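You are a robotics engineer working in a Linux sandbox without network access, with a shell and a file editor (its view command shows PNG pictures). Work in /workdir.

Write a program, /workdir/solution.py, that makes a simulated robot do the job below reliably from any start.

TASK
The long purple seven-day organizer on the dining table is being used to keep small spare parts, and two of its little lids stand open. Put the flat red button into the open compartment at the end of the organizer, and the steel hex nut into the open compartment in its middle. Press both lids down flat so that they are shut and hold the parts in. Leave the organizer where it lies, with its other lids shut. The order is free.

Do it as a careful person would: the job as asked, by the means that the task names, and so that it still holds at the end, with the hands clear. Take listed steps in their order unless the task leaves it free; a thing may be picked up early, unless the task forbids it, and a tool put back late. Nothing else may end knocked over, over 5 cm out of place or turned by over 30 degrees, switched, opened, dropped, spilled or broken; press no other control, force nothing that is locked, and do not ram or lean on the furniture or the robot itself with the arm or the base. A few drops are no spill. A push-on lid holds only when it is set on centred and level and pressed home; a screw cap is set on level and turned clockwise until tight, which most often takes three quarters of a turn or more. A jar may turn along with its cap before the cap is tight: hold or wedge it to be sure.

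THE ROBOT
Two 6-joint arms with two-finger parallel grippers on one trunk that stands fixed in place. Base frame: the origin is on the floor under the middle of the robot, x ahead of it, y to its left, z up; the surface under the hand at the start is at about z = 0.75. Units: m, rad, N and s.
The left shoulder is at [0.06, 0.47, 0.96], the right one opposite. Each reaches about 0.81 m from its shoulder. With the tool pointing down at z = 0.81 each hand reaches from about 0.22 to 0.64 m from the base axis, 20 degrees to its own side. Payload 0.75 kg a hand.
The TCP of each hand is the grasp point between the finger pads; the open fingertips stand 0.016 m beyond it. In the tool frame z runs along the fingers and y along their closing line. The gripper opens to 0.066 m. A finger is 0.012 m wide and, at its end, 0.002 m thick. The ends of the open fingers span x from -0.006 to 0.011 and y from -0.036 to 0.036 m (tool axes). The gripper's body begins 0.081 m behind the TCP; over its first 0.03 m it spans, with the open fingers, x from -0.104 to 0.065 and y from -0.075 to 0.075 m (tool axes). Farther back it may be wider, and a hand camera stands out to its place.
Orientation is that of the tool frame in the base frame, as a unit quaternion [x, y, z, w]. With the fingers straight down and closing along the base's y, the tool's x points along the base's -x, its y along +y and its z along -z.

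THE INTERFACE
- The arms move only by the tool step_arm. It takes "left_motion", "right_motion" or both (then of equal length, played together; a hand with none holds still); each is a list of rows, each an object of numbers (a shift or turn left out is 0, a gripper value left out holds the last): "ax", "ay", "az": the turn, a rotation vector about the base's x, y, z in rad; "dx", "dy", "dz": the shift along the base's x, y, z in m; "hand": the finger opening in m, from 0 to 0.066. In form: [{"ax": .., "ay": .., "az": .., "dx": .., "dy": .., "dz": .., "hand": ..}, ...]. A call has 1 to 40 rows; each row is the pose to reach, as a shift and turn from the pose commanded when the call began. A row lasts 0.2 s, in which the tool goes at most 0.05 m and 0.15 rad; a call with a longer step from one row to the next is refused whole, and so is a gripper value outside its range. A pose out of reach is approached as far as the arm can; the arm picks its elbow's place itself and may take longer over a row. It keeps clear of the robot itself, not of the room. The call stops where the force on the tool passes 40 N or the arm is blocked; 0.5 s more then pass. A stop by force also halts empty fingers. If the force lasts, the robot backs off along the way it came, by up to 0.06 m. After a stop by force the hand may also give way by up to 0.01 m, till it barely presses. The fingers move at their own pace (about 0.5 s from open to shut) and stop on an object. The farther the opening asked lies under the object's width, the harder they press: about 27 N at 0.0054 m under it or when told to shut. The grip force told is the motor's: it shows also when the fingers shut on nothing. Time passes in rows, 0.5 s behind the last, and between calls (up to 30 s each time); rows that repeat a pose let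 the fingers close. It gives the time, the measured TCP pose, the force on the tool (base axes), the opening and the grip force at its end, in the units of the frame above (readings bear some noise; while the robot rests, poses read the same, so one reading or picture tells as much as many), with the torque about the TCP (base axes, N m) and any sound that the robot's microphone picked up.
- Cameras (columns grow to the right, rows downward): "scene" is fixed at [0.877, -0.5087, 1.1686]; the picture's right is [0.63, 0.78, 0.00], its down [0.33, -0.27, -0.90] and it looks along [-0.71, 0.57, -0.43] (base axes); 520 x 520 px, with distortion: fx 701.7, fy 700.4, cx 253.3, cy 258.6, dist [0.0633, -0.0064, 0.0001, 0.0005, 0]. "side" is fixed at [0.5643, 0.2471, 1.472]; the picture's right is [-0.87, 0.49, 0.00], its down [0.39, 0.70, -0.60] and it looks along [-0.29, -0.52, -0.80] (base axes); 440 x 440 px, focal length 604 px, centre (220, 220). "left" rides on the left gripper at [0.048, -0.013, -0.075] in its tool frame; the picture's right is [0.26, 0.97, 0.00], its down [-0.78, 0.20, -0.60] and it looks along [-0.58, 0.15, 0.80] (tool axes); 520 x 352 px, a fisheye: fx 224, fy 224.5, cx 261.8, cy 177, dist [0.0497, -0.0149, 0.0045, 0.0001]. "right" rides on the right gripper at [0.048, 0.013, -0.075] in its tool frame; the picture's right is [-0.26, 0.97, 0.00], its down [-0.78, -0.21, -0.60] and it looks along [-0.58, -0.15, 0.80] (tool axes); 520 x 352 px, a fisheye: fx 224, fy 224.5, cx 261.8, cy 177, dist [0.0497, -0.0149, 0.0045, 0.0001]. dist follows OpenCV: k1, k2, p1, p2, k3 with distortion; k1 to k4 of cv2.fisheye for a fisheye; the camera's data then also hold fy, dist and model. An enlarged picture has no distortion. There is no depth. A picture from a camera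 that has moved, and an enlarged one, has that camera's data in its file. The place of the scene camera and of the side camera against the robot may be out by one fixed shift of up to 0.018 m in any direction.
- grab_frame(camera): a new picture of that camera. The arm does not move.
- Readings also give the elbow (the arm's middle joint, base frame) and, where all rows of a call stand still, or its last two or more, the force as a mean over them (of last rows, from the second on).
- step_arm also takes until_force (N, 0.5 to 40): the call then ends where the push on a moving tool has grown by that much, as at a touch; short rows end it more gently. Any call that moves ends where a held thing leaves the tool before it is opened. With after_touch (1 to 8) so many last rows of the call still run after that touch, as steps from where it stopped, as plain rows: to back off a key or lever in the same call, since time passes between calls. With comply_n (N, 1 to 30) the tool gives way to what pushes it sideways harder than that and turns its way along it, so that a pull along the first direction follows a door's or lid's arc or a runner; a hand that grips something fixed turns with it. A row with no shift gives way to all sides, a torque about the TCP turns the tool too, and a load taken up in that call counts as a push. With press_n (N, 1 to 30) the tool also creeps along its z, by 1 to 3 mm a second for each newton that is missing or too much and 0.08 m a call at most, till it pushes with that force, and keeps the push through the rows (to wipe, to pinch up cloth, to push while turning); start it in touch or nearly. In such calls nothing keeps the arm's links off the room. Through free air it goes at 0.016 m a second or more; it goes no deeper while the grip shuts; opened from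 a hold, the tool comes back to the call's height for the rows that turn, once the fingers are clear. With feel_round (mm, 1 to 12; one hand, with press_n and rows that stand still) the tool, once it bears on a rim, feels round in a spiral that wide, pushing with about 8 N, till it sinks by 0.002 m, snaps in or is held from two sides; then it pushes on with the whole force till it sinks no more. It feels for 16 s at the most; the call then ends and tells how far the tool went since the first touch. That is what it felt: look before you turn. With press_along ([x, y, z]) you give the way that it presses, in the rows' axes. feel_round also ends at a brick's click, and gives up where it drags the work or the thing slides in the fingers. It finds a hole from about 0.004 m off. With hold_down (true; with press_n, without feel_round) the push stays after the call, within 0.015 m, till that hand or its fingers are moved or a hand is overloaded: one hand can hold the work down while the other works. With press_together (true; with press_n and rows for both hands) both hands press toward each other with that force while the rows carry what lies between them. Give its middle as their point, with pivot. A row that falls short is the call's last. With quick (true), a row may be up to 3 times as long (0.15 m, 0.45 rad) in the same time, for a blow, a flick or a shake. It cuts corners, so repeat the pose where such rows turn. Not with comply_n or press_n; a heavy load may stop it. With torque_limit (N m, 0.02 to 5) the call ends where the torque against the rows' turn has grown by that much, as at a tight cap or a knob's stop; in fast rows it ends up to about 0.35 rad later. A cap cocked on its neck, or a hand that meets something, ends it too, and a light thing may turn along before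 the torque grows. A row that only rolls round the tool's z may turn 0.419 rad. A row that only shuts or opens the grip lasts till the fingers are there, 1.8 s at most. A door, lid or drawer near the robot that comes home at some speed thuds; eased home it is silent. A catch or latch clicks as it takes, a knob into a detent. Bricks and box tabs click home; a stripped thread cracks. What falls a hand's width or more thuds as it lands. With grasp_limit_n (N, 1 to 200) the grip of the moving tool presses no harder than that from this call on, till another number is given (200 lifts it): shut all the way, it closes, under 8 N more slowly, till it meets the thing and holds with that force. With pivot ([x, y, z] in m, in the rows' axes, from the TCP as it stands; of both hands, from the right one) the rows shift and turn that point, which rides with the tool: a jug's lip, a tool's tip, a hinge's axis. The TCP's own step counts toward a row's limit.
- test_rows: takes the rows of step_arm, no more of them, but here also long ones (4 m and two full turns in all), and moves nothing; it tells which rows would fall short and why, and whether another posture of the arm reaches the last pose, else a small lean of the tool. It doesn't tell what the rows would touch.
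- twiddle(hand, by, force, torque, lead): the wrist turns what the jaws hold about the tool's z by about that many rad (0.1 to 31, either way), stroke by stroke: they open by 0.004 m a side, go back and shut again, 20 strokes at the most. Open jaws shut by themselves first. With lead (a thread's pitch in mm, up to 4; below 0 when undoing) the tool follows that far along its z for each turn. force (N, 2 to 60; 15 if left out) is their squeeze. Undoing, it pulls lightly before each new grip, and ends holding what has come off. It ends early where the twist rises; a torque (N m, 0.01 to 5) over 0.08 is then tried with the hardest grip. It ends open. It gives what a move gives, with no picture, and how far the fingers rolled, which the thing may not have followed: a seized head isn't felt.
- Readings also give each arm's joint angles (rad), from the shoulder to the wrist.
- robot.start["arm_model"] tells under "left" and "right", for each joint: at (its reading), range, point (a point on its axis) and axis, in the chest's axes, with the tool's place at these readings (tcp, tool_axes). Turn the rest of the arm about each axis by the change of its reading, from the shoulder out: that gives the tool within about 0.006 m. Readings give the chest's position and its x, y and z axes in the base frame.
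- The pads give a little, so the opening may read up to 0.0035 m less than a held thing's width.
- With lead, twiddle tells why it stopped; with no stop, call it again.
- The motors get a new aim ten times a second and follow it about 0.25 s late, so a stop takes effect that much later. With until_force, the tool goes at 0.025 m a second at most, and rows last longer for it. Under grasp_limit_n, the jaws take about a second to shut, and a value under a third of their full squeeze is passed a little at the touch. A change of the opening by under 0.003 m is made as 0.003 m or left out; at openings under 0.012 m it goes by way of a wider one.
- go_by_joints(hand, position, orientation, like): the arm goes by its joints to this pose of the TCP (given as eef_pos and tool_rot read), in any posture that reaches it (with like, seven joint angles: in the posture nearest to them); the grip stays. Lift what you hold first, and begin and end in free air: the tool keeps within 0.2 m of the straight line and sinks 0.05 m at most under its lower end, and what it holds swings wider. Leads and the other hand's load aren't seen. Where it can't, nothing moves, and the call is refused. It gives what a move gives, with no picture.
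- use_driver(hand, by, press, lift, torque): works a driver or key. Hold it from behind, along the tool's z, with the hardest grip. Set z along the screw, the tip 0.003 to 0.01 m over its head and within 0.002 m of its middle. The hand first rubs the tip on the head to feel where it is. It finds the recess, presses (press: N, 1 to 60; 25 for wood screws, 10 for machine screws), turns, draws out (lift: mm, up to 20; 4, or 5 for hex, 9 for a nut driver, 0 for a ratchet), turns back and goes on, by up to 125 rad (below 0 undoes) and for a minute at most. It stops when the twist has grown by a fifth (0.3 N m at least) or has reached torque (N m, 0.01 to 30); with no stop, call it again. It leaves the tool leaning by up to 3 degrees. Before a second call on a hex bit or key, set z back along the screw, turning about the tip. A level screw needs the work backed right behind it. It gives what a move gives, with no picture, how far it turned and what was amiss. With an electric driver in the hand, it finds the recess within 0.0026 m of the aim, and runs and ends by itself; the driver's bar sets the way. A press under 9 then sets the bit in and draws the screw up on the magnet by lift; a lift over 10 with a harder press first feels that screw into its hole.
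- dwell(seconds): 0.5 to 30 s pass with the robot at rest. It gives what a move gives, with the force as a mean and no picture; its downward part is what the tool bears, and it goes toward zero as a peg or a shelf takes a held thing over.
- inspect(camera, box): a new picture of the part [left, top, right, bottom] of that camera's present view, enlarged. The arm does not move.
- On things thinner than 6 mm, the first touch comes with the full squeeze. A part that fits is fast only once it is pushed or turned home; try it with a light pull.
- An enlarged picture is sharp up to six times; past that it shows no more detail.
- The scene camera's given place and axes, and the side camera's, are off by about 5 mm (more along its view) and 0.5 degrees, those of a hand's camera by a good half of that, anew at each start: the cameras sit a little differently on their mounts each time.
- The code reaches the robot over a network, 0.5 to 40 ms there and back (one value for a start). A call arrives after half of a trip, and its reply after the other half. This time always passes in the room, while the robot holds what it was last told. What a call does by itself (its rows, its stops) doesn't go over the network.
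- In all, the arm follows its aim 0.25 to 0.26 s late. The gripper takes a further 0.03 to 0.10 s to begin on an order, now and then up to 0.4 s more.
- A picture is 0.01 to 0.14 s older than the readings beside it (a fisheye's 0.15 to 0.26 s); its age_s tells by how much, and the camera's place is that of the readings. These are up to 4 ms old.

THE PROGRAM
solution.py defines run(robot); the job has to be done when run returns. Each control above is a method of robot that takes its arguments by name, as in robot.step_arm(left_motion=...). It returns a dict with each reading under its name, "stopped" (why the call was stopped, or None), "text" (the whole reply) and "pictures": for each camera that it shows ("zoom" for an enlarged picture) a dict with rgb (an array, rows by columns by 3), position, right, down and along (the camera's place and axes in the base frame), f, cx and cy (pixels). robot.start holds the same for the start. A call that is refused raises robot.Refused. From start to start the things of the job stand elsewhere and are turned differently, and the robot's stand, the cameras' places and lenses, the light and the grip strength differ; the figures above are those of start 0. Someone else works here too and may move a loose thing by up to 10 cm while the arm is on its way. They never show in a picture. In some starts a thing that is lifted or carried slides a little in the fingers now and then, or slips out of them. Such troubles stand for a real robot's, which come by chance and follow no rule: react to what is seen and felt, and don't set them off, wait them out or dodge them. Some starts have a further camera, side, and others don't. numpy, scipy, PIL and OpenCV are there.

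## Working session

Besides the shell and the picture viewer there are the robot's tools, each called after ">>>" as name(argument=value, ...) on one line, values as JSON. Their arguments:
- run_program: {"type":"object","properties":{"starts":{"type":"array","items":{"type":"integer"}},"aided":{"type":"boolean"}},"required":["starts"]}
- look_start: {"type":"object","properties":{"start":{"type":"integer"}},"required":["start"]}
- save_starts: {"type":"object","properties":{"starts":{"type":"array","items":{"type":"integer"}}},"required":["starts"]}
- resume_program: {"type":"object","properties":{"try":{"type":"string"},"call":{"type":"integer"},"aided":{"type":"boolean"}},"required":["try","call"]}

Start 0 reads:
t: 0.0
left_eef_pos: [0.3524, 0.0338, 0.9947]
left_tool_rot: [0.001, 1.0, 0.005, -0.004]
left_contact_force: [0.0, 0.4, -0.6]
left_moment: [-0.05, 0.01, 0.01]
left_gripper_width: 0.066
left_finger_force: 0.1
left_joint angles: [0.981, 0.653, 0.0, 0.81, 0.002, 1.693, 0.977]
left_elbow: [0.1879, 0.2789, 1.162]
right_eef_pos: [0.3527, -0.287, 0.9931]
right_tool_rot: [-0.001, 1.0, -0.003, -0.004]
right_contact_force: [0.0, -0.2, 0.4]
right_moment: [0.01, 0.02, 0.01]
right_gripper_width: 0.066
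right_finger_force: 0.0
right_joint angles: [0.56, -0.016, 0.0, 1.815, 0.0, 1.351, 0.557]
right_elbow: [0.1059, -0.441, 1.261]
chest position: [-0.0001, 0.0001, 0.9601]
chest axes: [[1.0, -0.0002, 0.0], [0.0002, 1.0, 0.0], [0.0, 0.0, 1.0]]
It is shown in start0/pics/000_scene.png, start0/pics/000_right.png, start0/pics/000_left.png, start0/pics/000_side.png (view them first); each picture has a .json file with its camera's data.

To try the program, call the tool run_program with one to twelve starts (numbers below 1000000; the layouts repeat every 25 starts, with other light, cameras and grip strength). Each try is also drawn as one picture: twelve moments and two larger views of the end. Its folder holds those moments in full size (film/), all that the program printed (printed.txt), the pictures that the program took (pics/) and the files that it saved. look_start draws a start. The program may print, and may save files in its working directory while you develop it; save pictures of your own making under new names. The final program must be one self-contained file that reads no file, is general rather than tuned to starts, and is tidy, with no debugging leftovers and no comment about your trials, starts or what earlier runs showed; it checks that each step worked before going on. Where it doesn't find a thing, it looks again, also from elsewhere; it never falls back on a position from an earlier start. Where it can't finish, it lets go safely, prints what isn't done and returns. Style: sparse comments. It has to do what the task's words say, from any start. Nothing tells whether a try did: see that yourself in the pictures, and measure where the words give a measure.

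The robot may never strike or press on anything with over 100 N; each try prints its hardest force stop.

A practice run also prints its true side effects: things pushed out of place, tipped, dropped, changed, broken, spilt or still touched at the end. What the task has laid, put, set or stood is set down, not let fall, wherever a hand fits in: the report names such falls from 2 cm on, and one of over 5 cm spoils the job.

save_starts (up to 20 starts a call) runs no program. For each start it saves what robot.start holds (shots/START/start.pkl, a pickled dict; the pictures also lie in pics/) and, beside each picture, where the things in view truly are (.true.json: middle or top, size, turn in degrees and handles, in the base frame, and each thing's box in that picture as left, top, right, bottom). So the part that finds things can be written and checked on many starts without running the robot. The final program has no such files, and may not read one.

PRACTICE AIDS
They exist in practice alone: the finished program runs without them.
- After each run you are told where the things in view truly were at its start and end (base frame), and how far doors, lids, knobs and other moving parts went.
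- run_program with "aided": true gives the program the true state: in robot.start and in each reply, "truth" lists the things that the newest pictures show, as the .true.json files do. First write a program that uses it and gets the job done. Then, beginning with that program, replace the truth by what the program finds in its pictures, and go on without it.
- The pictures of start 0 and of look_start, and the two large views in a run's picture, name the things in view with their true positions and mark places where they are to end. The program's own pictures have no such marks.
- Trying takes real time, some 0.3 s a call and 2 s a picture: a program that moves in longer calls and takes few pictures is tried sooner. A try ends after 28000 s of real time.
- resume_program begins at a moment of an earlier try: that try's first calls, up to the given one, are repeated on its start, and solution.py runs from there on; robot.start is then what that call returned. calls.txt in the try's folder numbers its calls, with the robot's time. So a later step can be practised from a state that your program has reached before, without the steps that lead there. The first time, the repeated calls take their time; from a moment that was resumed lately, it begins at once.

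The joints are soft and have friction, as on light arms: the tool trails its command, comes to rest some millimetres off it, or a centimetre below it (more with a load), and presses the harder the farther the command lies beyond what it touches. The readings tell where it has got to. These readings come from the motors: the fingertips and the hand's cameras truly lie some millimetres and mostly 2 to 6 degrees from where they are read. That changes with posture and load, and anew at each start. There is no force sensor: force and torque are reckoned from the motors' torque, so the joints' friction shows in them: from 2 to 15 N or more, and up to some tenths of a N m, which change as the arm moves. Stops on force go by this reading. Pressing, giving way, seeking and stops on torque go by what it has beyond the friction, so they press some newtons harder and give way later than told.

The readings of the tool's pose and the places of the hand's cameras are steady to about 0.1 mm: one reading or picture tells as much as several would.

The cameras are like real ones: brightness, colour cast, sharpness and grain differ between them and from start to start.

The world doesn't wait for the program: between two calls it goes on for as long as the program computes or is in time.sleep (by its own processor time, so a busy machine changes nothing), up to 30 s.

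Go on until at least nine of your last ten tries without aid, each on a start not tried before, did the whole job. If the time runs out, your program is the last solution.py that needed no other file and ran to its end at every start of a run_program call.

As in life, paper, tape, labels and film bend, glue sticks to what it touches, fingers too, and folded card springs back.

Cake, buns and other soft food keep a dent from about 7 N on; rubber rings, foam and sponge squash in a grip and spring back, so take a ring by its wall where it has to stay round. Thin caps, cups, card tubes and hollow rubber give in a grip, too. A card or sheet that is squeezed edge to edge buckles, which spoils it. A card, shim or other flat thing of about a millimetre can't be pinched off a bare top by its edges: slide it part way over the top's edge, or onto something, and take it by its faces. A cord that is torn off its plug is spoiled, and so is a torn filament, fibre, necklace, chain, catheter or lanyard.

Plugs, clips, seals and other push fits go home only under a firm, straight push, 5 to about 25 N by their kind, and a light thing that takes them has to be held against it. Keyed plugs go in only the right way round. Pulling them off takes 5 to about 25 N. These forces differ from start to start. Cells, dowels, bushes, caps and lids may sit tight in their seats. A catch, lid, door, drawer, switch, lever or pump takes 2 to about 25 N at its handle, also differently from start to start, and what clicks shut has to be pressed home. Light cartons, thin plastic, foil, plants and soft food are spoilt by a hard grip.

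```bash
cd /workdir; ls -laR . | head -50; cat start0/pics/*.json; nproc; python3 -V; python3 -c "import cv2, scipy, numpy; print(cv2.__version__, scipy.__version__, numpy.__version__)"
```

```text
.:
total 16
drwxr-xr-x  4 agent agent 4096 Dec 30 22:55 .
drwxr-xr-x 22 root  root  4096 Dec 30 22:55 ..
drwxr-xr-x  2 agent agent 4096 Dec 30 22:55 pics
drwxr-xr-x  3 agent agent 4096 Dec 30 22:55 start0

./pics:
total 8
drwxr-xr-x 2 agent agent 4096 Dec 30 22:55 .
drwxr-xr-x 4 agent agent 4096 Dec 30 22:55 ..

./start0:
total 12
drwxr-xr-x 3 agent agent 4096 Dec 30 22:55 .
drwxr-xr-x 4 agent agent 4096 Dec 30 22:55 ..
drwxr-xr-x 2 agent agent 4096 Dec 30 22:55 pics

./start0/pics:
total 1320
drwxr-xr-x 2 agent agent   4096 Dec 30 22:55 .
drwxr-xr-x 3 agent agent   4096 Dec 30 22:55 ..
-rw-r--r-- 1 agent agent    274 Jan  1  1970 000_left.json
-rw-r--r-- 1 agent agent 259930 Jan  1  1970 000_left.png
-rw-r--r-- 1 agent agent    274 Jan  1  1970 000_right.json
-rw-r--r-- 1 agent agent 308272 Jan  1  1970 000_right.png
-rw-r--r-- 1 agent agent    274 Jan  1  1970 000_scene.json
-rw-r--r-- 1 agent agent 433792 Jan  1  1970 000_scene.png
-rw-r--r-- 1 agent agent    197 Jan  1  1970 000_side.json
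-rw-r--r-- 1 agent agent 316431 Jan  1  1970 000_side.png
{"position": [0.3052, 0.0195, 1.0694], "right": [-0.2547, 0.9669, 0.0145], "down": [0.7809, 0.1968, 0.5929], "along": [0.5703, 0.1624, -0.8052], "f": 224.0, "cx": 261.8, "cy": 177.0, "fy": 224.5, "dist": [0.0497, -0.0149, 0.0045, 0.0001], "model": "fisheye", "age_s": 0.187}{"position": [0.304, -0.275, 1.0679], "right": [0.2532, 0.9674, -0.0056], "down": [0.7805, -0.2008, 0.592], "along": [0.5717, -0.1543, -0.8059], "f": 224.0, "cx": 261.8, "cy": 177.0, "fy": 224.5, "dist": [0.0497, -0.0149, 0.0045, 0.0001], "model": "fisheye", "age_s": 0.192}{"position": [0.877, -0.5087, 1.1686], "right": [0.6259, 0.7799, 0.0], "down": [0.3324, -0.2668, -0.9046], "along": [-0.7055, 0.5662, -0.4262], "f": 701.7, "cx": 253.3, "cy": 258.6, "fy": 700.4, "dist": [0.0633, -0.0064, 0.0001, 0.0005, 0], "model": "radial", "age_s": 0.11}{"position": [0.5643, 0.2471, 1.472], "right": [-0.8715, 0.4904, 0.0], "down": [0.3929, 0.6982, -0.5985], "along": [-0.2935, -0.5216, -0.8011], "f": 604.4, "cx": 220.0, "cy": 220.0, "age_s": 0.082}2
Python 3.13.15
4.12.0 1.16.1 2.3.5
```

View /workdir/start0/pics/000_scene.png

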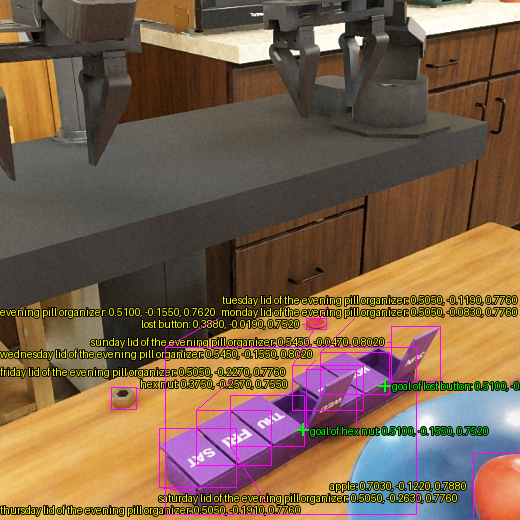

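View /workdir/start0/pics/000_right.png

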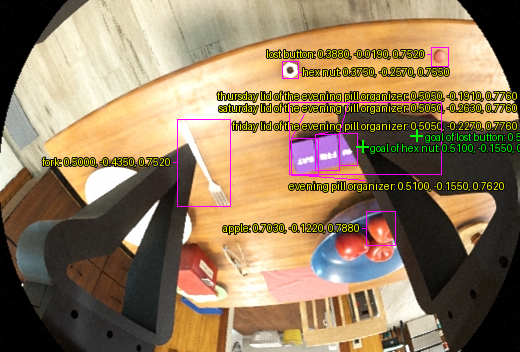

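View /workdir/start0/pics/000_left.png

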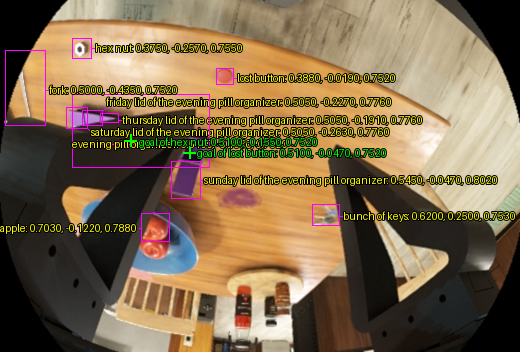

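View /workdir/start0/pics/000_side.png

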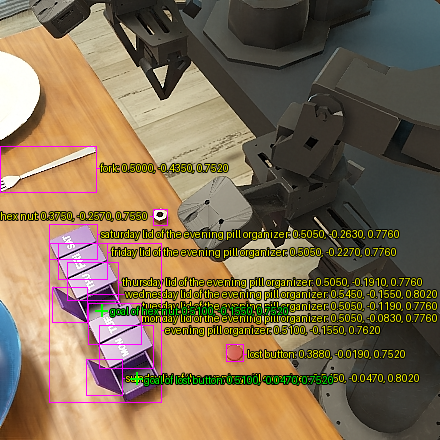

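>>> save_starts(starts=[0,1,2,3,4,5,6,7,8,9,10,11,12,13,14])

```text
shots/0: start.pkl, pics/000_scene.true.json, pics/000_right.true.json, pics/000_left.true.json, pics/000_side.true.json
shots/1: start.pkl, pics/000_scene.true.json, pics/000_right.true.json, pics/000_left.true.json, pics/000_side.true.json
shots/2: start.pkl, pics/000_scene.true.json, pics/000_right.true.json, pics/000_left.true.json, pics/000_side.true.json
shots/3: start.pkl, pics/000_scene.true.json, pics/000_right.true.json, pics/000_left.true.json, pics/000_side.true.json
shots/4: start.pkl, pics/000_scene.true.json, pics/000_right.true.json, pics/000_left.true.json, pics/000_side.true.json
shots/5: start.pkl, pics/000_scene.true.json, pics/000_right.true.json, pics/000_left.true.json, pics/000_side.true.json
shots/6: start.pkl, pics/000_scene.true.json, pics/000_right.true.json, pics/000_left.true.json, pics/000_side.true.json
shots/7: start.pkl, pics/000_scene.true.json, pics/000_right.true.json, pics/000_left.true.json, pics/000_side.true.json
shots/8: start.pkl, pics/000_scene.true.json, pics/000_right.true.json, pics/000_left.true.json, pics/000_side.true.json
shots/9: start.pkl, pics/000_scene.true.json, pics/000_right.true.json, pics/000_left.true.json, pics/000_side.true.json
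shots/10: start.pkl, pics/000_scene.true.json, pics/000_right.true.json, pics/000_left.true.json, pics/000_side.true.json
shots/11: start.pkl, pics/000_scene.true.json, pics/000_right.true.json, pics/000_left.true.json, pics/000_side.true.json
shots/12: start.pkl, pics/000_scene.true.json, pics/000_right.true.json, pics/000_left.true.json, pics/000_side.true.json
shots/13: start.pkl, pics/000_scene.true.json, pics/000_right.true.json, pics/000_left.true.json, pics/000_side.true.json
shots/14: start.pkl, pics/000_scene.true.json, pics/000_right.true.json, pics/000_left.true.json, pics/000_side.true.json
```

```bash
cd /workdir; ls shots/0 shots/0/pics shots/1/pics; python3 -c "
import json,pickle
print(json.dumps(json.load(open('shots/0/pics/000_scene.true.json')),indent=None))
s=pickle.load(open('shots/0/start.pkl','rb'))
for k,v in s.items():
    if k=='pictures':
        for c,p in v.items(): print(c,{a:(b if a!='rgb' else b.shape) for a,b in p.items()})
    else: print(k,repr(v))
"
```

```text
shots/0:
pics
start.pkl

shots/0/pics:
000_left.json
000_left.png
000_left.true.json
000_right.json
000_right.png
000_right.true.json
000_scene.json
000_scene.png
000_scene.true.json
000_side.json
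000_side.png
000_side.true.json

shots/1/pics:
000_left.json
000_left.png
000_left.true.json
000_right.json
000_right.png
000_right.true.json
000_scene.json
000_scene.png
000_scene.true.json
000_side.json
000_side.png
000_side.true.json
{"time_s": 0.0, "things": [{"name": "lost button", "centre": [0.388, -0.019, 0.752], "size": [0.022, 0.022, 0.004], "yaw": -87.0, "tilt": 0, "foot_top_z": [0.75, 0.754], "box": [306, 318, 326, 329]}, {"name": "sunday cell of the evening pill organizer", "top": [0.51, -0.047, 0.752], "size": [0.03, 0.038], "yaw": -90.0}, {"name": "hex nut", "centre": [0.375, -0.257, 0.755], "size": [0.019, 0.022, 0.01], "yaw": 26.0, "tilt": 0, "foot_top_z": [0.75, 0.76], "box": [111, 387, 136, 409]}, {"name": "wednesday cell of the evening pill organizer", "top": [0.51, -0.155, 0.752], "size": [0.03, 0.038], "yaw": -90.0}, {"name": "sunday lid of the evening pill organizer", "centre": [0.545, -0.047, 0.802], "handles": [[0.553, -0.047, 0.826]], "moves": "turns", "axis": [0.0, 1.0, 0.0], "pivot": [0.534, -0.047, 0.775], "now": 110.0, "shut_open": [0.0, 110.0], "box": [391, 326, 440, 381]}, {"name": "wednesday lid of the evening pill organizer", "centre": [0.545, -0.155, 0.802], "handles": [[0.553, -0.155, 0.826]], "moves": "turns", "axis": [0.0, 1.0, 0.0], "pivot": [0.534, -0.155, 0.775], "now": 110.0, "shut_open": [0.0, 110.0], "box": [306, 369, 356, 429]}, {"name": "saturday lid of the evening pill organizer", "centre": [0.505, -0.263, 0.776], "handles": [[0.48, -0.263, 0.776]], "moves": "turns", "axis": [0.0, 1.0, 0.0], "pivot": [0.534, -0.263, 0.775], "now": -0.0, "shut_open": [0.0, 110.0], "box": [159, 428, 236, 487]}, {"name": "friday lid of the evening pill organizer", "centre": [0.505, -0.227, 0.776], "handles": [[0.48, -0.227, 0.776]], "moves": "turns",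 "axis": [0.0, 1.0, 0.0], "pivot": [0.534, -0.227, 0.775], "now": -0.0, "shut_open": [0.0, 110.0], "box": [196, 410, 271, 465]}, {"name": "thursday lid of the evening pill organizer", "centre": [0.505, -0.191, 0.776], "handles": [[0.48, -0.191, 0.776]], "moves": "turns", "axis": [0.0, 1.0, 0.0], "pivot": [0.534, -0.191, 0.775], "now": -0.0, "shut_open": [0.0, 110.0], "box": [230, 395, 304, 446]}, {"name": "monday lid of the evening pill organizer", "centre": [0.505, -0.083, 0.776], "handles": [[0.48, -0.083, 0.776]], "moves": "turns", "axis": [0.0, 1.0, 0.0], "pivot": [0.534, -0.083, 0.775], "now": -0.0, "shut_open": [0.0, 110.0], "box": [320, 352, 389, 394]}, {"name": "tuesday lid of the evening pill organizer", "centre": [0.505, -0.119, 0.776], "handles": [[0.48, -0.119, 0.776]], "moves": "turns", "axis": [0.0, 1.0, 0.0], "pivot": [0.534, -0.119, 0.775], "now": -0.0, "shut_open": [0.0, 110.0], "box": [292, 365, 363, 410]}, {"name": "evening pill organizer", "centre": [0.51, -0.155, 0.762], "size": [0.255, 0.048, 0.024], "yaw": -90.0, "tilt": 0, "foot_top_z": [0.75, 0.774], "box": [165, 347, 416, 514]}, {"name": "fork", "centre": [0.5, -0.435, 0.752], "size": [0.19, 0.024, 0.004], "yaw": 0.0, "tilt": 0, "foot_top_z": [0.75, 0.754]}, {"name": "bunch of keys", "centre": [0.62, 0.25, 0.753], "size": [0.07, 0.064, 0.007], "yaw": -90.0, "tilt": 0, "foot_top_z": [0.75, 0.757]}, {"name": "apple", "centre": [0.703, -0.122, 0.788], "size": [0.074, 0.072, 0.066], "yaw": -91.0, "tilt": 16, "foot_top_z": [0.742, 0.834], "box": [473, 453, 524, 529]}]}
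stopped None
text 't: 0.0\nleft_eef_pos: [0.3524, 0.0338, 0.9947]\nleft_tool_rot: [0.001, 1.0, 0.005, -0.004]\nleft_contact_force: [0.0, 0.4, -0.6]\nleft_moment: [-0.05, 0.01, 0.01]\nleft_gripper_width: 0.066\nleft_finger_force: 0.1\nleft_joint angles: [0.981, 0.653, 0.0, 0.81, 0.002, 1.693, 0.977]\nleft_elbow: [0.1879, 0.2789, 1.162]\nright_eef_pos: [0.3527, -0.287, 0.9931]\nright_tool_rot: [-0.001, 1.0, -0.003, -0.004]\nright_contact_force: [0.0, -0.2, 0.4]\nright_moment: [0.01, 0.02, 0.01]\nright_gripper_width: 0.066\nright_finger_force: 0.0\nright_joint angles: [0.56, -0.016, 0.0, 1.815, 0.0, 1.351, 0.557]\nright_elbow: [0.1059, -0.441, 1.261]\nchest position: [-0.0001, 0.0001, 0.9601]\nchest axes: [[1.0, -0.0002, 0.0], [0.0002, 1.0, 0.0], [0.0, 0.0, 1.0]]'
t 0.0
left_eef_pos [0.3524, 0.0338, 0.9947]
left_tool_rot [0.001, 1.0, 0.005, -0.004]
left_contact_force [0.0, 0.4, -0.6]
left_moment [-0.05, 0.01, 0.01]
left_gripper_width 0.066
left_finger_force 0.1
left_joint angles [0.981, 0.653, 0.0, 0.81, 0.002, 1.693, 0.977]
left_elbow [0.1879, 0.2789, 1.162]
right_eef_pos [0.3527, -0.287, 0.9931]
right_tool_rot [-0.001, 1.0, -0.003, -0.004]
right_contact_force [0.0, -0.2, 0.4]
right_moment [0.01, 0.02, 0.01]
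right_gripper_width 0.066
right_finger_force 0.0
right_joint angles [0.56, -0.016, 0.0, 1.815, 0.0, 1.351, 0.557]
right_elbow [0.1059, -0.441, 1.261]
chest position [-0.0001, 0.0001, 0.9601]
chest axes [[1.0, -0.0002, 0.0], [0.0002, 1.0, 0.0], [0.0, 0.0, 1.0]]
scene {'position': array([ 0.877 , -0.5087,  1.1686]), 'right': array([0.6259, 0.7799, 0.    ]), 'down': array([ 0.3324, -0.2668, -0.9046]), 'along': array([-0.7055,  0.5662, -0.4262]), 'f': 701.7, 'cx': 253.3, 'cy': 258.6, 'fy': 700.4, 'dist': array([ 0.0633, -0.0064,  0.0001,  0.0005,  0.    ]), 'model': 'radial', 'age_s': 0.11, 'rgb': (520, 520, 3)}
right {'position': array([ 0.304 , -0.275 ,  1.0679]), 'right': array([ 0.2532,  0.9674, -0.0056]), 'down': array([ 0.7805, -0.2008,  0.592 ]), 'along': array([ 0.5717, -0.1543, -0.8059]), 'f': 224.0, 'cx': 261.8, 'cy': 177.0, 'fy': 224.5, 'dist': array([ 0.0497, -0.0149,  0.0045,  0.0001]), 'model': 'fisheye', 'age_s': 0.192, 'rgb': (352, 520, 3)}
left {'position': array([0.3052, 0.0195, 1.0694]), 'right': array([-0.2547,  0.9669,  0.0145]), 'down': array([0.7809, 0.1968, 0.5929]), 'along': array([ 0.5703,  0.1624, -0.8052]), 'f': 224.0, 'cx': 261.8, 'cy': 177.0, 'fy': 224.5, 'dist': array([ 0.0497, -0.0149,  0.0045,  0.0001]), 'model': 'fisheye', 'age_s': 0.187, 'rgb': (352, 520, 3)}
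side {'position': array([0.5643, 0.2471, 1.472 ]), 'right': array([-0.8715,  0.4904,  0.    ]), 'down': array([ 0.3929,  0.6982, -0.5985]), 'along': array([-0.2935, -0.5216, -0.8011]), 'f': 604.4, 'cx': 220.0, 'cy': 220.0, 'age_s': 0.082, 'rgb': (440, 440, 3)}
arm_model {'left': {'at': [0.98018, 0.6531, 0.0, 0.81001, 0.00087, 1.69262, 0.97773], 'range': [[-3.05433, 3.05433], [-1.81514, 1.22173], [0.0, 0.0], [0.03491, 3.10669], [-3.05433, 3.05433], [-1.8326, 2.19911], [-3.05433, 3.05433]], 'point': [[0.06, 0.47, -0.048], [0.06, 0.47, 0.0], [0.06, 0.47, 0.0], [0.1878, 0.2793, 0.2021], [0.2986, 0.1141, 0.2236], [0.3539, 0.0315, 0.2343], [0.353, 0.0327, 0.1296]], 'axis': [[0.0, 0.0, -1.0], [0.8306, 0.5568, 0.0], [0.0, 0.0, 0.0], [0.8306, 0.5568, 0.0], [-0.5536, 0.8258, -0.1075], [0.8307, 0.5567, -0.0009], [0.0086, -0.0112, 0.9999]], 'slides': [False, False, False, False, False, False, False], 'tcp': [0.3523, 0.0338, 0.0346], 'tool_axes': [[-1.0, 0.0017, 0.0079], [0.0018, 0.9999, 0.0112], [-0.0078, 0.0112, -0.9999]]}, 'right': {'at': [0.55955, -0.01536, 0.0, 1.81497, -0.0007, 1.35141, 0.55676], 'range': [[-3.05433, 3.05433], [-1.81514, 1.22173], [0.0, 0.0], [0.03491, 3.10669], [-3.05433, 3.05433], [-1.8326, 2.19911], [-3.05433, 3.05433]], 'point': [[0.06, -0.47, -0.048], [0.06, -0.47, 0.0], [0.06, -0.47, 0.0], [0.1065, -0.4408, 0.3009], [0.2716, -0.3374, 0.2555], [0.3542, -0.2857, 0.2328], [0.3534, -0.2863, 0.1281]], 'axis': [[0.0, 0.0, 1.0], [-0.5308, 0.8475, 0.0], [0.0, 0.0, 0.0], [-0.5308, 0.8475, 0.0], [0.8254, 0.517, -0.2268], [-0.531, 0.8474, -0.0006], [-0.0076, -0.0055, -1.0]], 'slides': [False, False, False, False, False, False, False], 'tcp': [0.3527, -0.2868, 0.0331], 'tool_axes': [[-1.0, -0.0022, 0.0068], [-0.0022, 1.0, -0.0055], [-0.0068, -0.0055, -1.0]]}}
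```

```bash
cd /workdir; cat > util.py <<'E'
import json,pickle,glob,numpy as np,cv2
def load(s): return pickle.load(open(f'shots/{s}/start.pkl','rb'))
def truth(s):
    T={}
    for f in glob.glob(f'shots/{s}/pics/*.true.json'):
        for t in json.load(open(f))['things']: T[t['name']]=t
    return T
E
python3 -c "
from util import *
for s in range(15):
    S=load(s);T=truth(s)
    print('---',s,list(S['pictures']),S['left_eef_pos'],S['right_eef_pos'],S['chest position'], S['pictures']['scene']['position'])
    for n,t in T.items():
        if 'lid' in n:
            if t['now']>5: print('   ',n[:14],t['centre'],t['pivot'],t['axis'],t['now'],t['handles'])
        else: print('   ',n[:26],t.get('centre',t.get('top')),t['size'],t['yaw'])
"
python3 -c "
from util import *
for cam in ['scene','left','right']:
    ims=[load(s)['pictures'][cam]['rgb'] for s in range(12)]
    h,w=ims[0].shape[:2]
    ims=[cv2.resize(i,(w,h)) for i in ims]
    M=np.vstack([np.hstack(ims[i*4:i*4+4]) for i in range(3)])
    cv2.imwrite(f'pics/m_{cam}.png',M[...,::-1])
"
```

```text
--- 0 ['scene', 'right', 'left', 'side'] [0.3524, 0.0338, 0.9947] [0.3527, -0.287, 0.9931] [-0.0001, 0.0001, 0.9601] [ 0.877  -0.5087  1.1686]
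    lost button [0.388, -0.019, 0.752] [0.022, 0.022, 0.004] -87.0
    sunday cell of the evening [0.51, -0.047, 0.752] [0.03, 0.038] -90.0
    hex nut [0.375, -0.257, 0.755] [0.019, 0.022, 0.01] 26.0
    wednesday cell of the even [0.51, -0.155, 0.752] [0.03, 0.038] -90.0
    sunday lid of  [0.545, -0.047, 0.802] [0.534, -0.047, 0.775] [0.0, 1.0, 0.0] 110.0 [[0.553, -0.047, 0.826]]
    wednesday lid  [0.545, -0.155, 0.802] [0.534, -0.155, 0.775] [0.0, 1.0, 0.0] 110.0 [[0.553, -0.155, 0.826]]
    evening pill organizer [0.51, -0.155, 0.762] [0.255, 0.048, 0.024] -90.0
    fork [0.5, -0.435, 0.752] [0.19, 0.024, 0.004] 0.0
    bunch of keys [0.62, 0.25, 0.753] [0.07, 0.064, 0.007] -90.0
    apple [0.703, -0.122, 0.788] [0.074, 0.072, 0.066] -91.0
--- 1 ['scene', 'right', 'left', 'side'] [0.3435, 0.0864, 1.0093] [0.3718, -0.1922, 0.9918] [-0.0002, -0.0002, 0.96] [ 0.8721 -0.3783  1.1676]
    lost button [0.396, 0.079, 0.752] [0.022, 0.022, 0.004] -129.0
    sunday cell of the evening [0.46, -0.023, 0.752] [0.03, 0.038] -90.0
    hex nut [0.389, -0.21, 0.755] [0.019, 0.022, 0.01] -20.0
    wednesday cell of the even [0.46, -0.131, 0.752] [0.03, 0.038] -90.0
    sunday lid of  [0.495, -0.023, 0.802] [0.484, -0.023, 0.775] [0.0, 1.0, 0.0] 110.0 [[0.503, -0.023, 0.826]]
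    wednesday lid  [0.495, -0.131, 0.802] [0.484, -0.131, 0.775] [0.0, 1.0, 0.0] 110.0 [[0.503, -0.131, 0.826]]
    evening pill organizer [0.46, -0.131, 0.762] [0.255, 0.048, 0.024] -90.0
    fork [0.45, -0.411, 0.752] [0.19, 0.024, 0.004] 0.0
    apple [0.653, -0.122, 0.788] [0.074, 0.072, 0.066] -91.0
    bunch of keys [0.57, 0.25, 0.753] [0.07, 0.064, 0.007] -90.0
    fruit bowl [0.7, -0.15, 0.788] [0.28, 0.273, 0.077] -90.0
--- 2 ['scene', 'right', 'left', 'side'] [0.3406, 0.0964, 1.0112] [0.4403, -0.2671, 1.0014] [0.0, -0.0002, 0.9598] [-0.2402 -0.4858  1.1017]
    lost button [0.345, 0.035, 0.752] [0.022, 0.022, 0.004] -51.0
    sunday cell of the evening [0.46, -0.014, 0.752] [0.03, 0.038] -90.0
    hex nut [0.377, -0.213, 0.755] [0.019, 0.022, 0.01] -174.0
    wednesday cell of the even [0.46, -0.122, 0.752] [0.03, 0.038] -90.0
    sunday lid of  [0.495, -0.014, 0.802] [0.484, -0.014, 0.775] [0.0, 1.0, 0.0] 110.0 [[0.503, -0.014, 0.826]]
    wednesday lid  [0.495, -0.122, 0.802] [0.484, -0.122, 0.775] [0.0, 1.0, 0.0] 110.0 [[0.503, -0.122, 0.826]]
    fork [0.45, -0.402, 0.752] [0.19, 0.024, 0.004] 0.0
    evening pill organizer [0.46, -0.122, 0.762] [0.255, 0.048, 0.024] -90.0
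    apple [0.71, -0.19, 0.782] [0.074, 0.072, 0.066] -78.0
    fruit bowl [0.7, -0.15, 0.788] [0.28, 0.273, 0.077] -90.0
--- 3 ['scene', 'right', 'left', 'side'] [0.29, 0.0127, 1.0375] [0.4284, -0.334, 1.044] [-0.0001, -0.0003, 0.9602] [ 0.0851 -0.8086  1.0624]
    lost button [0.346, -0.078, 0.752] [0.022, 0.022, 0.004] -179.0
    sunday cell of the evening [0.46, -0.099, 0.752] [0.03, 0.038] -90.0
    hex nut [0.39, -0.288, 0.755] [0.019, 0.022, 0.01] 23.0
    wednesday cell of the even [0.46, -0.207, 0.752] [0.03, 0.038] -90.0
    sunday lid of  [0.495, -0.099, 0.802] [0.484, -0.099, 0.775] [0.0, 1.0, 0.0] 110.0 [[0.503, -0.099, 0.826]]
    wednesday lid  [0.495, -0.207, 0.802] [0.484, -0.207, 0.775] [0.0, 1.0, 0.0] 110.0 [[0.503, -0.207, 0.826]]
    evening pill organizer [0.46, -0.207, 0.762] [0.255, 0.048, 0.024] -90.0
    fork [0.45, -0.487, 0.752] [0.19, 0.024, 0.004] 0.0
    apple [0.71, -0.19, 0.782] [0.074, 0.072, 0.066] -78.0
    fruit bowl [0.7, -0.15, 0.788] [0.28, 0.273, 0.077] -90.0
--- 4 ['scene', 'right', 'left', 'side'] [0.3464, 0.0753, 0.997] [0.3164, -0.2739, 1.0818] [-0.0, 0.0001, 0.9599] [0.7936 0.3636 1.1934]
    lost button [0.411, -0.007, 0.752] [0.022, 0.022, 0.004] 126.0
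    sunday cell of the evening [0.51, -0.08, 0.752] [0.03, 0.038] -90.0
    hex nut [0.424, -0.303, 0.755] [0.019, 0.022, 0.01] 8.0
    wednesday cell of the even [0.51, -0.188, 0.752] [0.03, 0.038] -90.0
    sunday lid of  [0.545, -0.08, 0.802] [0.534, -0.08, 0.775] [0.0, 1.0, 0.0] 110.0 [[0.553, -0.08, 0.826]]
    wednesday lid  [0.545, -0.188, 0.802] [0.534, -0.188, 0.775] [0.0, 1.0, 0.0] 110.0 [[0.553, -0.188, 0.826]]
    evening pill organizer [0.51, -0.188, 0.762] [0.255, 0.048, 0.024] -90.0
    bunch of keys [0.62, 0.25, 0.753] [0.07, 0.064, 0.007] -90.0
    fork [0.5, -0.468, 0.752] [0.19, 0.024, 0.004] 0.0
--- 5 ['scene', 'right', 'left', 'side'] [0.2702, 0.107, 1.077] [0.4183, -0.2712, 1.0022] [0.0, 0.0, 0.9599] [ 0.8173 -0.5184  1.1106]
    lost button [0.427, 0.075, 0.752] [0.022, 0.022, 0.004] -83.0
    sunday cell of the evening [0.46, 0.005, 0.752] [0.03, 0.038] -90.0
    hex nut [0.399, -0.164, 0.755] [0.019, 0.022, 0.01] 44.0
    wednesday cell of the even [0.46, -0.103, 0.752] [0.03, 0.038] -90.0
    sunday lid of  [0.495, 0.005, 0.802] [0.484, 0.005, 0.775] [0.0, 1.0, 0.0] 110.0 [[0.503, 0.005, 0.826]]
    wednesday lid  [0.495, -0.103, 0.802] [0.484, -0.103, 0.775] [0.0, 1.0, 0.0] 110.0 [[0.503, -0.103, 0.826]]
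    fork [0.45, -0.383, 0.752] [0.19, 0.024, 0.004] 0.0
    evening pill organizer [0.46, -0.103, 0.762] [0.255, 0.048, 0.024] -90.0
    apple [0.71, -0.24, 0.782] [0.074, 0.072, 0.066] -78.0
    fruit bowl [0.7, -0.2, 0.788] [0.28, 0.273, 0.077] -90.0
--- 6 ['scene', 'right', 'left', 'side'] [0.3325, 0.1216, 0.9876] [0.3263, -0.1369, 1.0067] [0.0002, -0.0, 0.9599] [0.1752 0.6194 1.058 ]
    lost button [0.394, 0.046, 0.752] [0.022, 0.022, 0.004] 154.0
    sunday cell of the evening [0.51, 0.035, 0.752] [0.03, 0.038] -90.0
    hex nut [0.395, -0.198, 0.755] [0.019, 0.022, 0.01] 146.0
    wednesday cell of the even [0.51, -0.073, 0.752] [0.03, 0.038] -90.0
    sunday lid of  [0.545, 0.035, 0.802] [0.534, 0.035, 0.775] [0.0, 1.0, 0.0] 110.0 [[0.553, 0.035, 0.826]]
    wednesday lid  [0.545, -0.073, 0.802] [0.534, -0.073, 0.775] [0.0, 1.0, 0.0] 110.0 [[0.553, -0.073, 0.826]]
    evening pill organizer [0.51, -0.073, 0.762] [0.255, 0.048, 0.024] -90.0
    fork [0.5, -0.353, 0.752] [0.19, 0.024, 0.004] 0.0
    bunch of keys [0.62, 0.3, 0.753] [0.07, 0.064, 0.007] -90.0
    apple [0.703, -0.072, 0.788] [0.074, 0.072, 0.066] -91.0
--- 7 ['scene', 'right', 'left', 'side'] [0.3578, 0.2167, 1.066] [0.333, -0.1198, 1.0482] [0.0001, 0.0, 0.9602] [0.8851 0.5336 1.085 ]
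    lost button [0.49, 0.097, 0.752] [0.022, 0.022, 0.004] -64.0
    sunday cell of the evening [0.56, 0.153, 0.752] [0.03, 0.038] -90.0
    hex nut [0.479, -0.152, 0.755] [0.019, 0.022, 0.01] 165.0
    wednesday cell of the even [0.56, 0.045, 0.752] [0.03, 0.038] -90.0
    sunday lid of  [0.595, 0.153, 0.802] [0.584, 0.153, 0.775] [0.0, 1.0, 0.0] 110.0 [[0.603, 0.153, 0.826]]
    wednesday lid  [0.595, 0.045, 0.802] [0.584, 0.045, 0.775] [0.0, 1.0, 0.0] 110.0 [[0.603, 0.045, 0.826]]
    fork [0.55, -0.235, 0.752] [0.19, 0.024, 0.004] 0.0
    evening pill organizer [0.56, 0.045, 0.762] [0.255, 0.048, 0.024] -90.0
--- 8 ['scene', 'right', 'left', 'side'] [0.3429, 0.0881, 1.014] [0.3581, -0.2162, 1.0446] [0.0001, 0.0002, 0.9599] [ 0.8984 -0.3227  1.1764]
    lost button [0.375, 0.108, 0.752] [0.022, 0.022, 0.004] -150.0
    sunday cell of the evening [0.46, 0.014, 0.752] [0.03, 0.038] -90.0
    hex nut [0.403, -0.172, 0.755] [0.019, 0.022, 0.01] 117.0
    wednesday cell of the even [0.46, -0.094, 0.752] [0.03, 0.038] -90.0
    sunday lid of  [0.495, 0.014, 0.802] [0.484, 0.014, 0.775] [0.0, 1.0, 0.0] 110.0 [[0.503, 0.014, 0.826]]
    wednesday lid  [0.495, -0.094, 0.802] [0.484, -0.094, 0.775] [0.0, 1.0, 0.0] 110.0 [[0.503, -0.094, 0.826]]
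    evening pill organizer [0.46, -0.094, 0.762] [0.255, 0.048, 0.024] -90.0
    fork [0.45, -0.374, 0.752] [0.19, 0.024, 0.004] 0.0
    bunch of keys [0.57, 0.3, 0.753] [0.07, 0.064, 0.007] -90.0
    apple [0.71, -0.14, 0.782] [0.074, 0.072, 0.066] -78.0
--- 9 ['scene', 'right', 'left', 'side'] [0.2785, 0.081, 1.0678] [0.3605, -0.2757, 1.0469] [0.0001, 0.0001, 0.9599] [0.8908 0.306  1.0911]
    lost button [0.407, -0.043, 0.752] [0.022, 0.022, 0.004] -170.0
    sunday cell of the evening [0.51, -0.016, 0.752] [0.03, 0.038] -90.0
    hex nut [0.412, -0.287, 0.755] [0.019, 0.022, 0.01] 68.0
    wednesday cell of the even [0.51, -0.124, 0.752] [0.03, 0.038] -90.0
    sunday lid of  [0.545, -0.016, 0.802] [0.534, -0.016, 0.775] [0.0, 1.0, 0.0] 110.0 [[0.553, -0.016, 0.826]]
    wednesday lid  [0.545, -0.124, 0.802] [0.534, -0.124, 0.775] [0.0, 1.0, 0.0] 110.0 [[0.553, -0.124, 0.826]]
    fork [0.5, -0.404, 0.752] [0.19, 0.024, 0.004] 0.0
    evening pill organizer [0.51, -0.124, 0.762] [0.255, 0.048, 0.024] -90.0
--- 10 ['scene', 'right', 'left', 'side'] [0.3914, 0.1465, 0.9586] [0.396, -0.232, 0.9839] [0.0001, 0.0, 0.96] [ 0.9952 -0.3433  1.1071]
    lost button [0.433, 0.041, 0.752] [0.022, 0.022, 0.004] -112.0
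    sunday cell of the evening [0.51, 0.018, 0.752] [0.03, 0.038] -90.0
    hex nut [0.484, -0.249, 0.755] [0.019, 0.022, 0.01] -69.0
    wednesday cell of the even [0.51, -0.09, 0.752] [0.03, 0.038] -90.0
    sunday lid of  [0.545, 0.018, 0.802] [0.534, 0.018, 0.775] [0.0, 1.0, 0.0] 110.0 [[0.553, 0.018, 0.826]]
    wednesday lid  [0.545, -0.09, 0.802] [0.534, -0.09, 0.775] [0.0, 1.0, 0.0] 110.0 [[0.553, -0.09, 0.826]]
    evening pill organizer [0.51, -0.09, 0.762] [0.255, 0.048, 0.024] -90.0
    fork [0.5, -0.37, 0.752] [0.19, 0.024, 0.004] 0.0
    bunch of keys [0.67, 0.25, 0.753] [0.07, 0.064, 0.007] -90.0
    apple [0.753, -0.122, 0.788] [0.074, 0.072, 0.066] -91.0
    dinner plate [0.56, -0.57, 0.763] [0.26, 0.26, 0.026] -90.0
--- 11 ['scene', 'right', 'left', 'side'] [0.346, 0.0745, 0.9926] [0.3577, -0.2168, 1.0337] [-0.0, 0.0002, 0.9604] [ 0.2879 -0.7608  1.1201]
    lost button [0.435, -0.015, 0.752] [0.022, 0.022, 0.004] -177.0
    sunday cell of the evening [0.499, 0.018, 0.752] [0.03, 0.038] -90.0
    hex nut [0.44, -0.266, 0.755] [0.019, 0.022, 0.01] 107.0
    sunday lid of  [0.534, 0.018, 0.802] [0.523, 0.018, 0.775] [0.0, 1.0, 0.0] 110.0 [[0.542, 0.018, 0.826]]
    wednesday lid  [0.534, -0.09, 0.802] [0.523, -0.09, 0.775] [0.0, 1.0, 0.0] 110.0 [[0.542, -0.09, 0.826]]
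    evening pill organizer [0.499, -0.09, 0.762] [0.255, 0.048, 0.024] -90.0
    fork [0.489, -0.37, 0.752] [0.19, 0.024, 0.004] 0.0
    bunch of keys [0.67, 0.25, 0.753] [0.07, 0.064, 0.007] -90.0
--- 12 ['scene', 'right', 'left', 'side'] [0.342, 0.0923, 1.0059] [0.3554, -0.2203, 1.0758] [-0.0001, 0.0001, 0.9599] [ 1.1858 -0.504   1.3151]
    lost button [0.355, 0.012, 0.752] [0.022, 0.022, 0.004] 122.0
    sunday cell of the evening [0.46, -0.029, 0.752] [0.03, 0.038] -90.0
    hex nut [0.405, -0.275, 0.755] [0.019, 0.022, 0.01] -114.0
    wednesday cell of the even [0.46, -0.137, 0.752] [0.03, 0.038] -90.0
    sunday lid of  [0.495, -0.029, 0.802] [0.484, -0.029, 0.775] [0.0, 1.0, 0.0] 110.0 [[0.503, -0.029, 0.826]]
    wednesday lid  [0.495, -0.137, 0.802] [0.484, -0.137, 0.775] [0.0, 1.0, 0.0] 110.0 [[0.503, -0.137, 0.826]]
    evening pill organizer [0.46, -0.137, 0.762] [0.255, 0.048, 0.024] -90.0
    bunch of keys [0.57, 0.25, 0.753] [0.07, 0.064, 0.007] -90.0
    fork [0.45, -0.417, 0.752] [0.19, 0.024, 0.004] 0.0
    apple [0.653, -0.122, 0.788] [0.074, 0.072, 0.066] -91.0
--- 13 ['scene', 'right', 'left', 'side'] [0.3432, 0.0872, 1.0452] [0.3946, -0.2446, 0.9986] [-0.0001, -0.0, 0.9599] [0.7529 0.4604 1.0684]
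    lost button [0.415, 0.047, 0.752] [0.022, 0.022, 0.004] -134.0
    sunday cell of the evening [0.483, 0.018, 0.752] [0.03, 0.038] -90.0
    hex nut [0.374, -0.208, 0.755] [0.019, 0.022, 0.01] -162.0
    wednesday cell of the even [0.483, -0.09, 0.752] [0.03, 0.038] -90.0
    sunday lid of  [0.518, 0.018, 0.802] [0.507, 0.018, 0.775] [0.0, 1.0, 0.0] 110.0 [[0.526, 0.018, 0.826]]
    wednesday lid  [0.518, -0.09, 0.802] [0.507, -0.09, 0.775] [0.0, 1.0, 0.0] 110.0 [[0.526, -0.09, 0.826]]
    fork [0.473, -0.37, 0.752] [0.19, 0.024, 0.004] 0.0
    evening pill organizer [0.483, -0.09, 0.762] [0.255, 0.048, 0.024] -90.0
    apple [0.76, -0.19, 0.782] [0.074, 0.072, 0.066] -78.0Traceback (most recent call last):
  File "<string>", line 9, in <module>
    else: print('   ',n[:26],t.get('centre',t.get('top')),t['size'],t['yaw'])
                                                          ~^^^^^^^^
KeyError: 'size'
```

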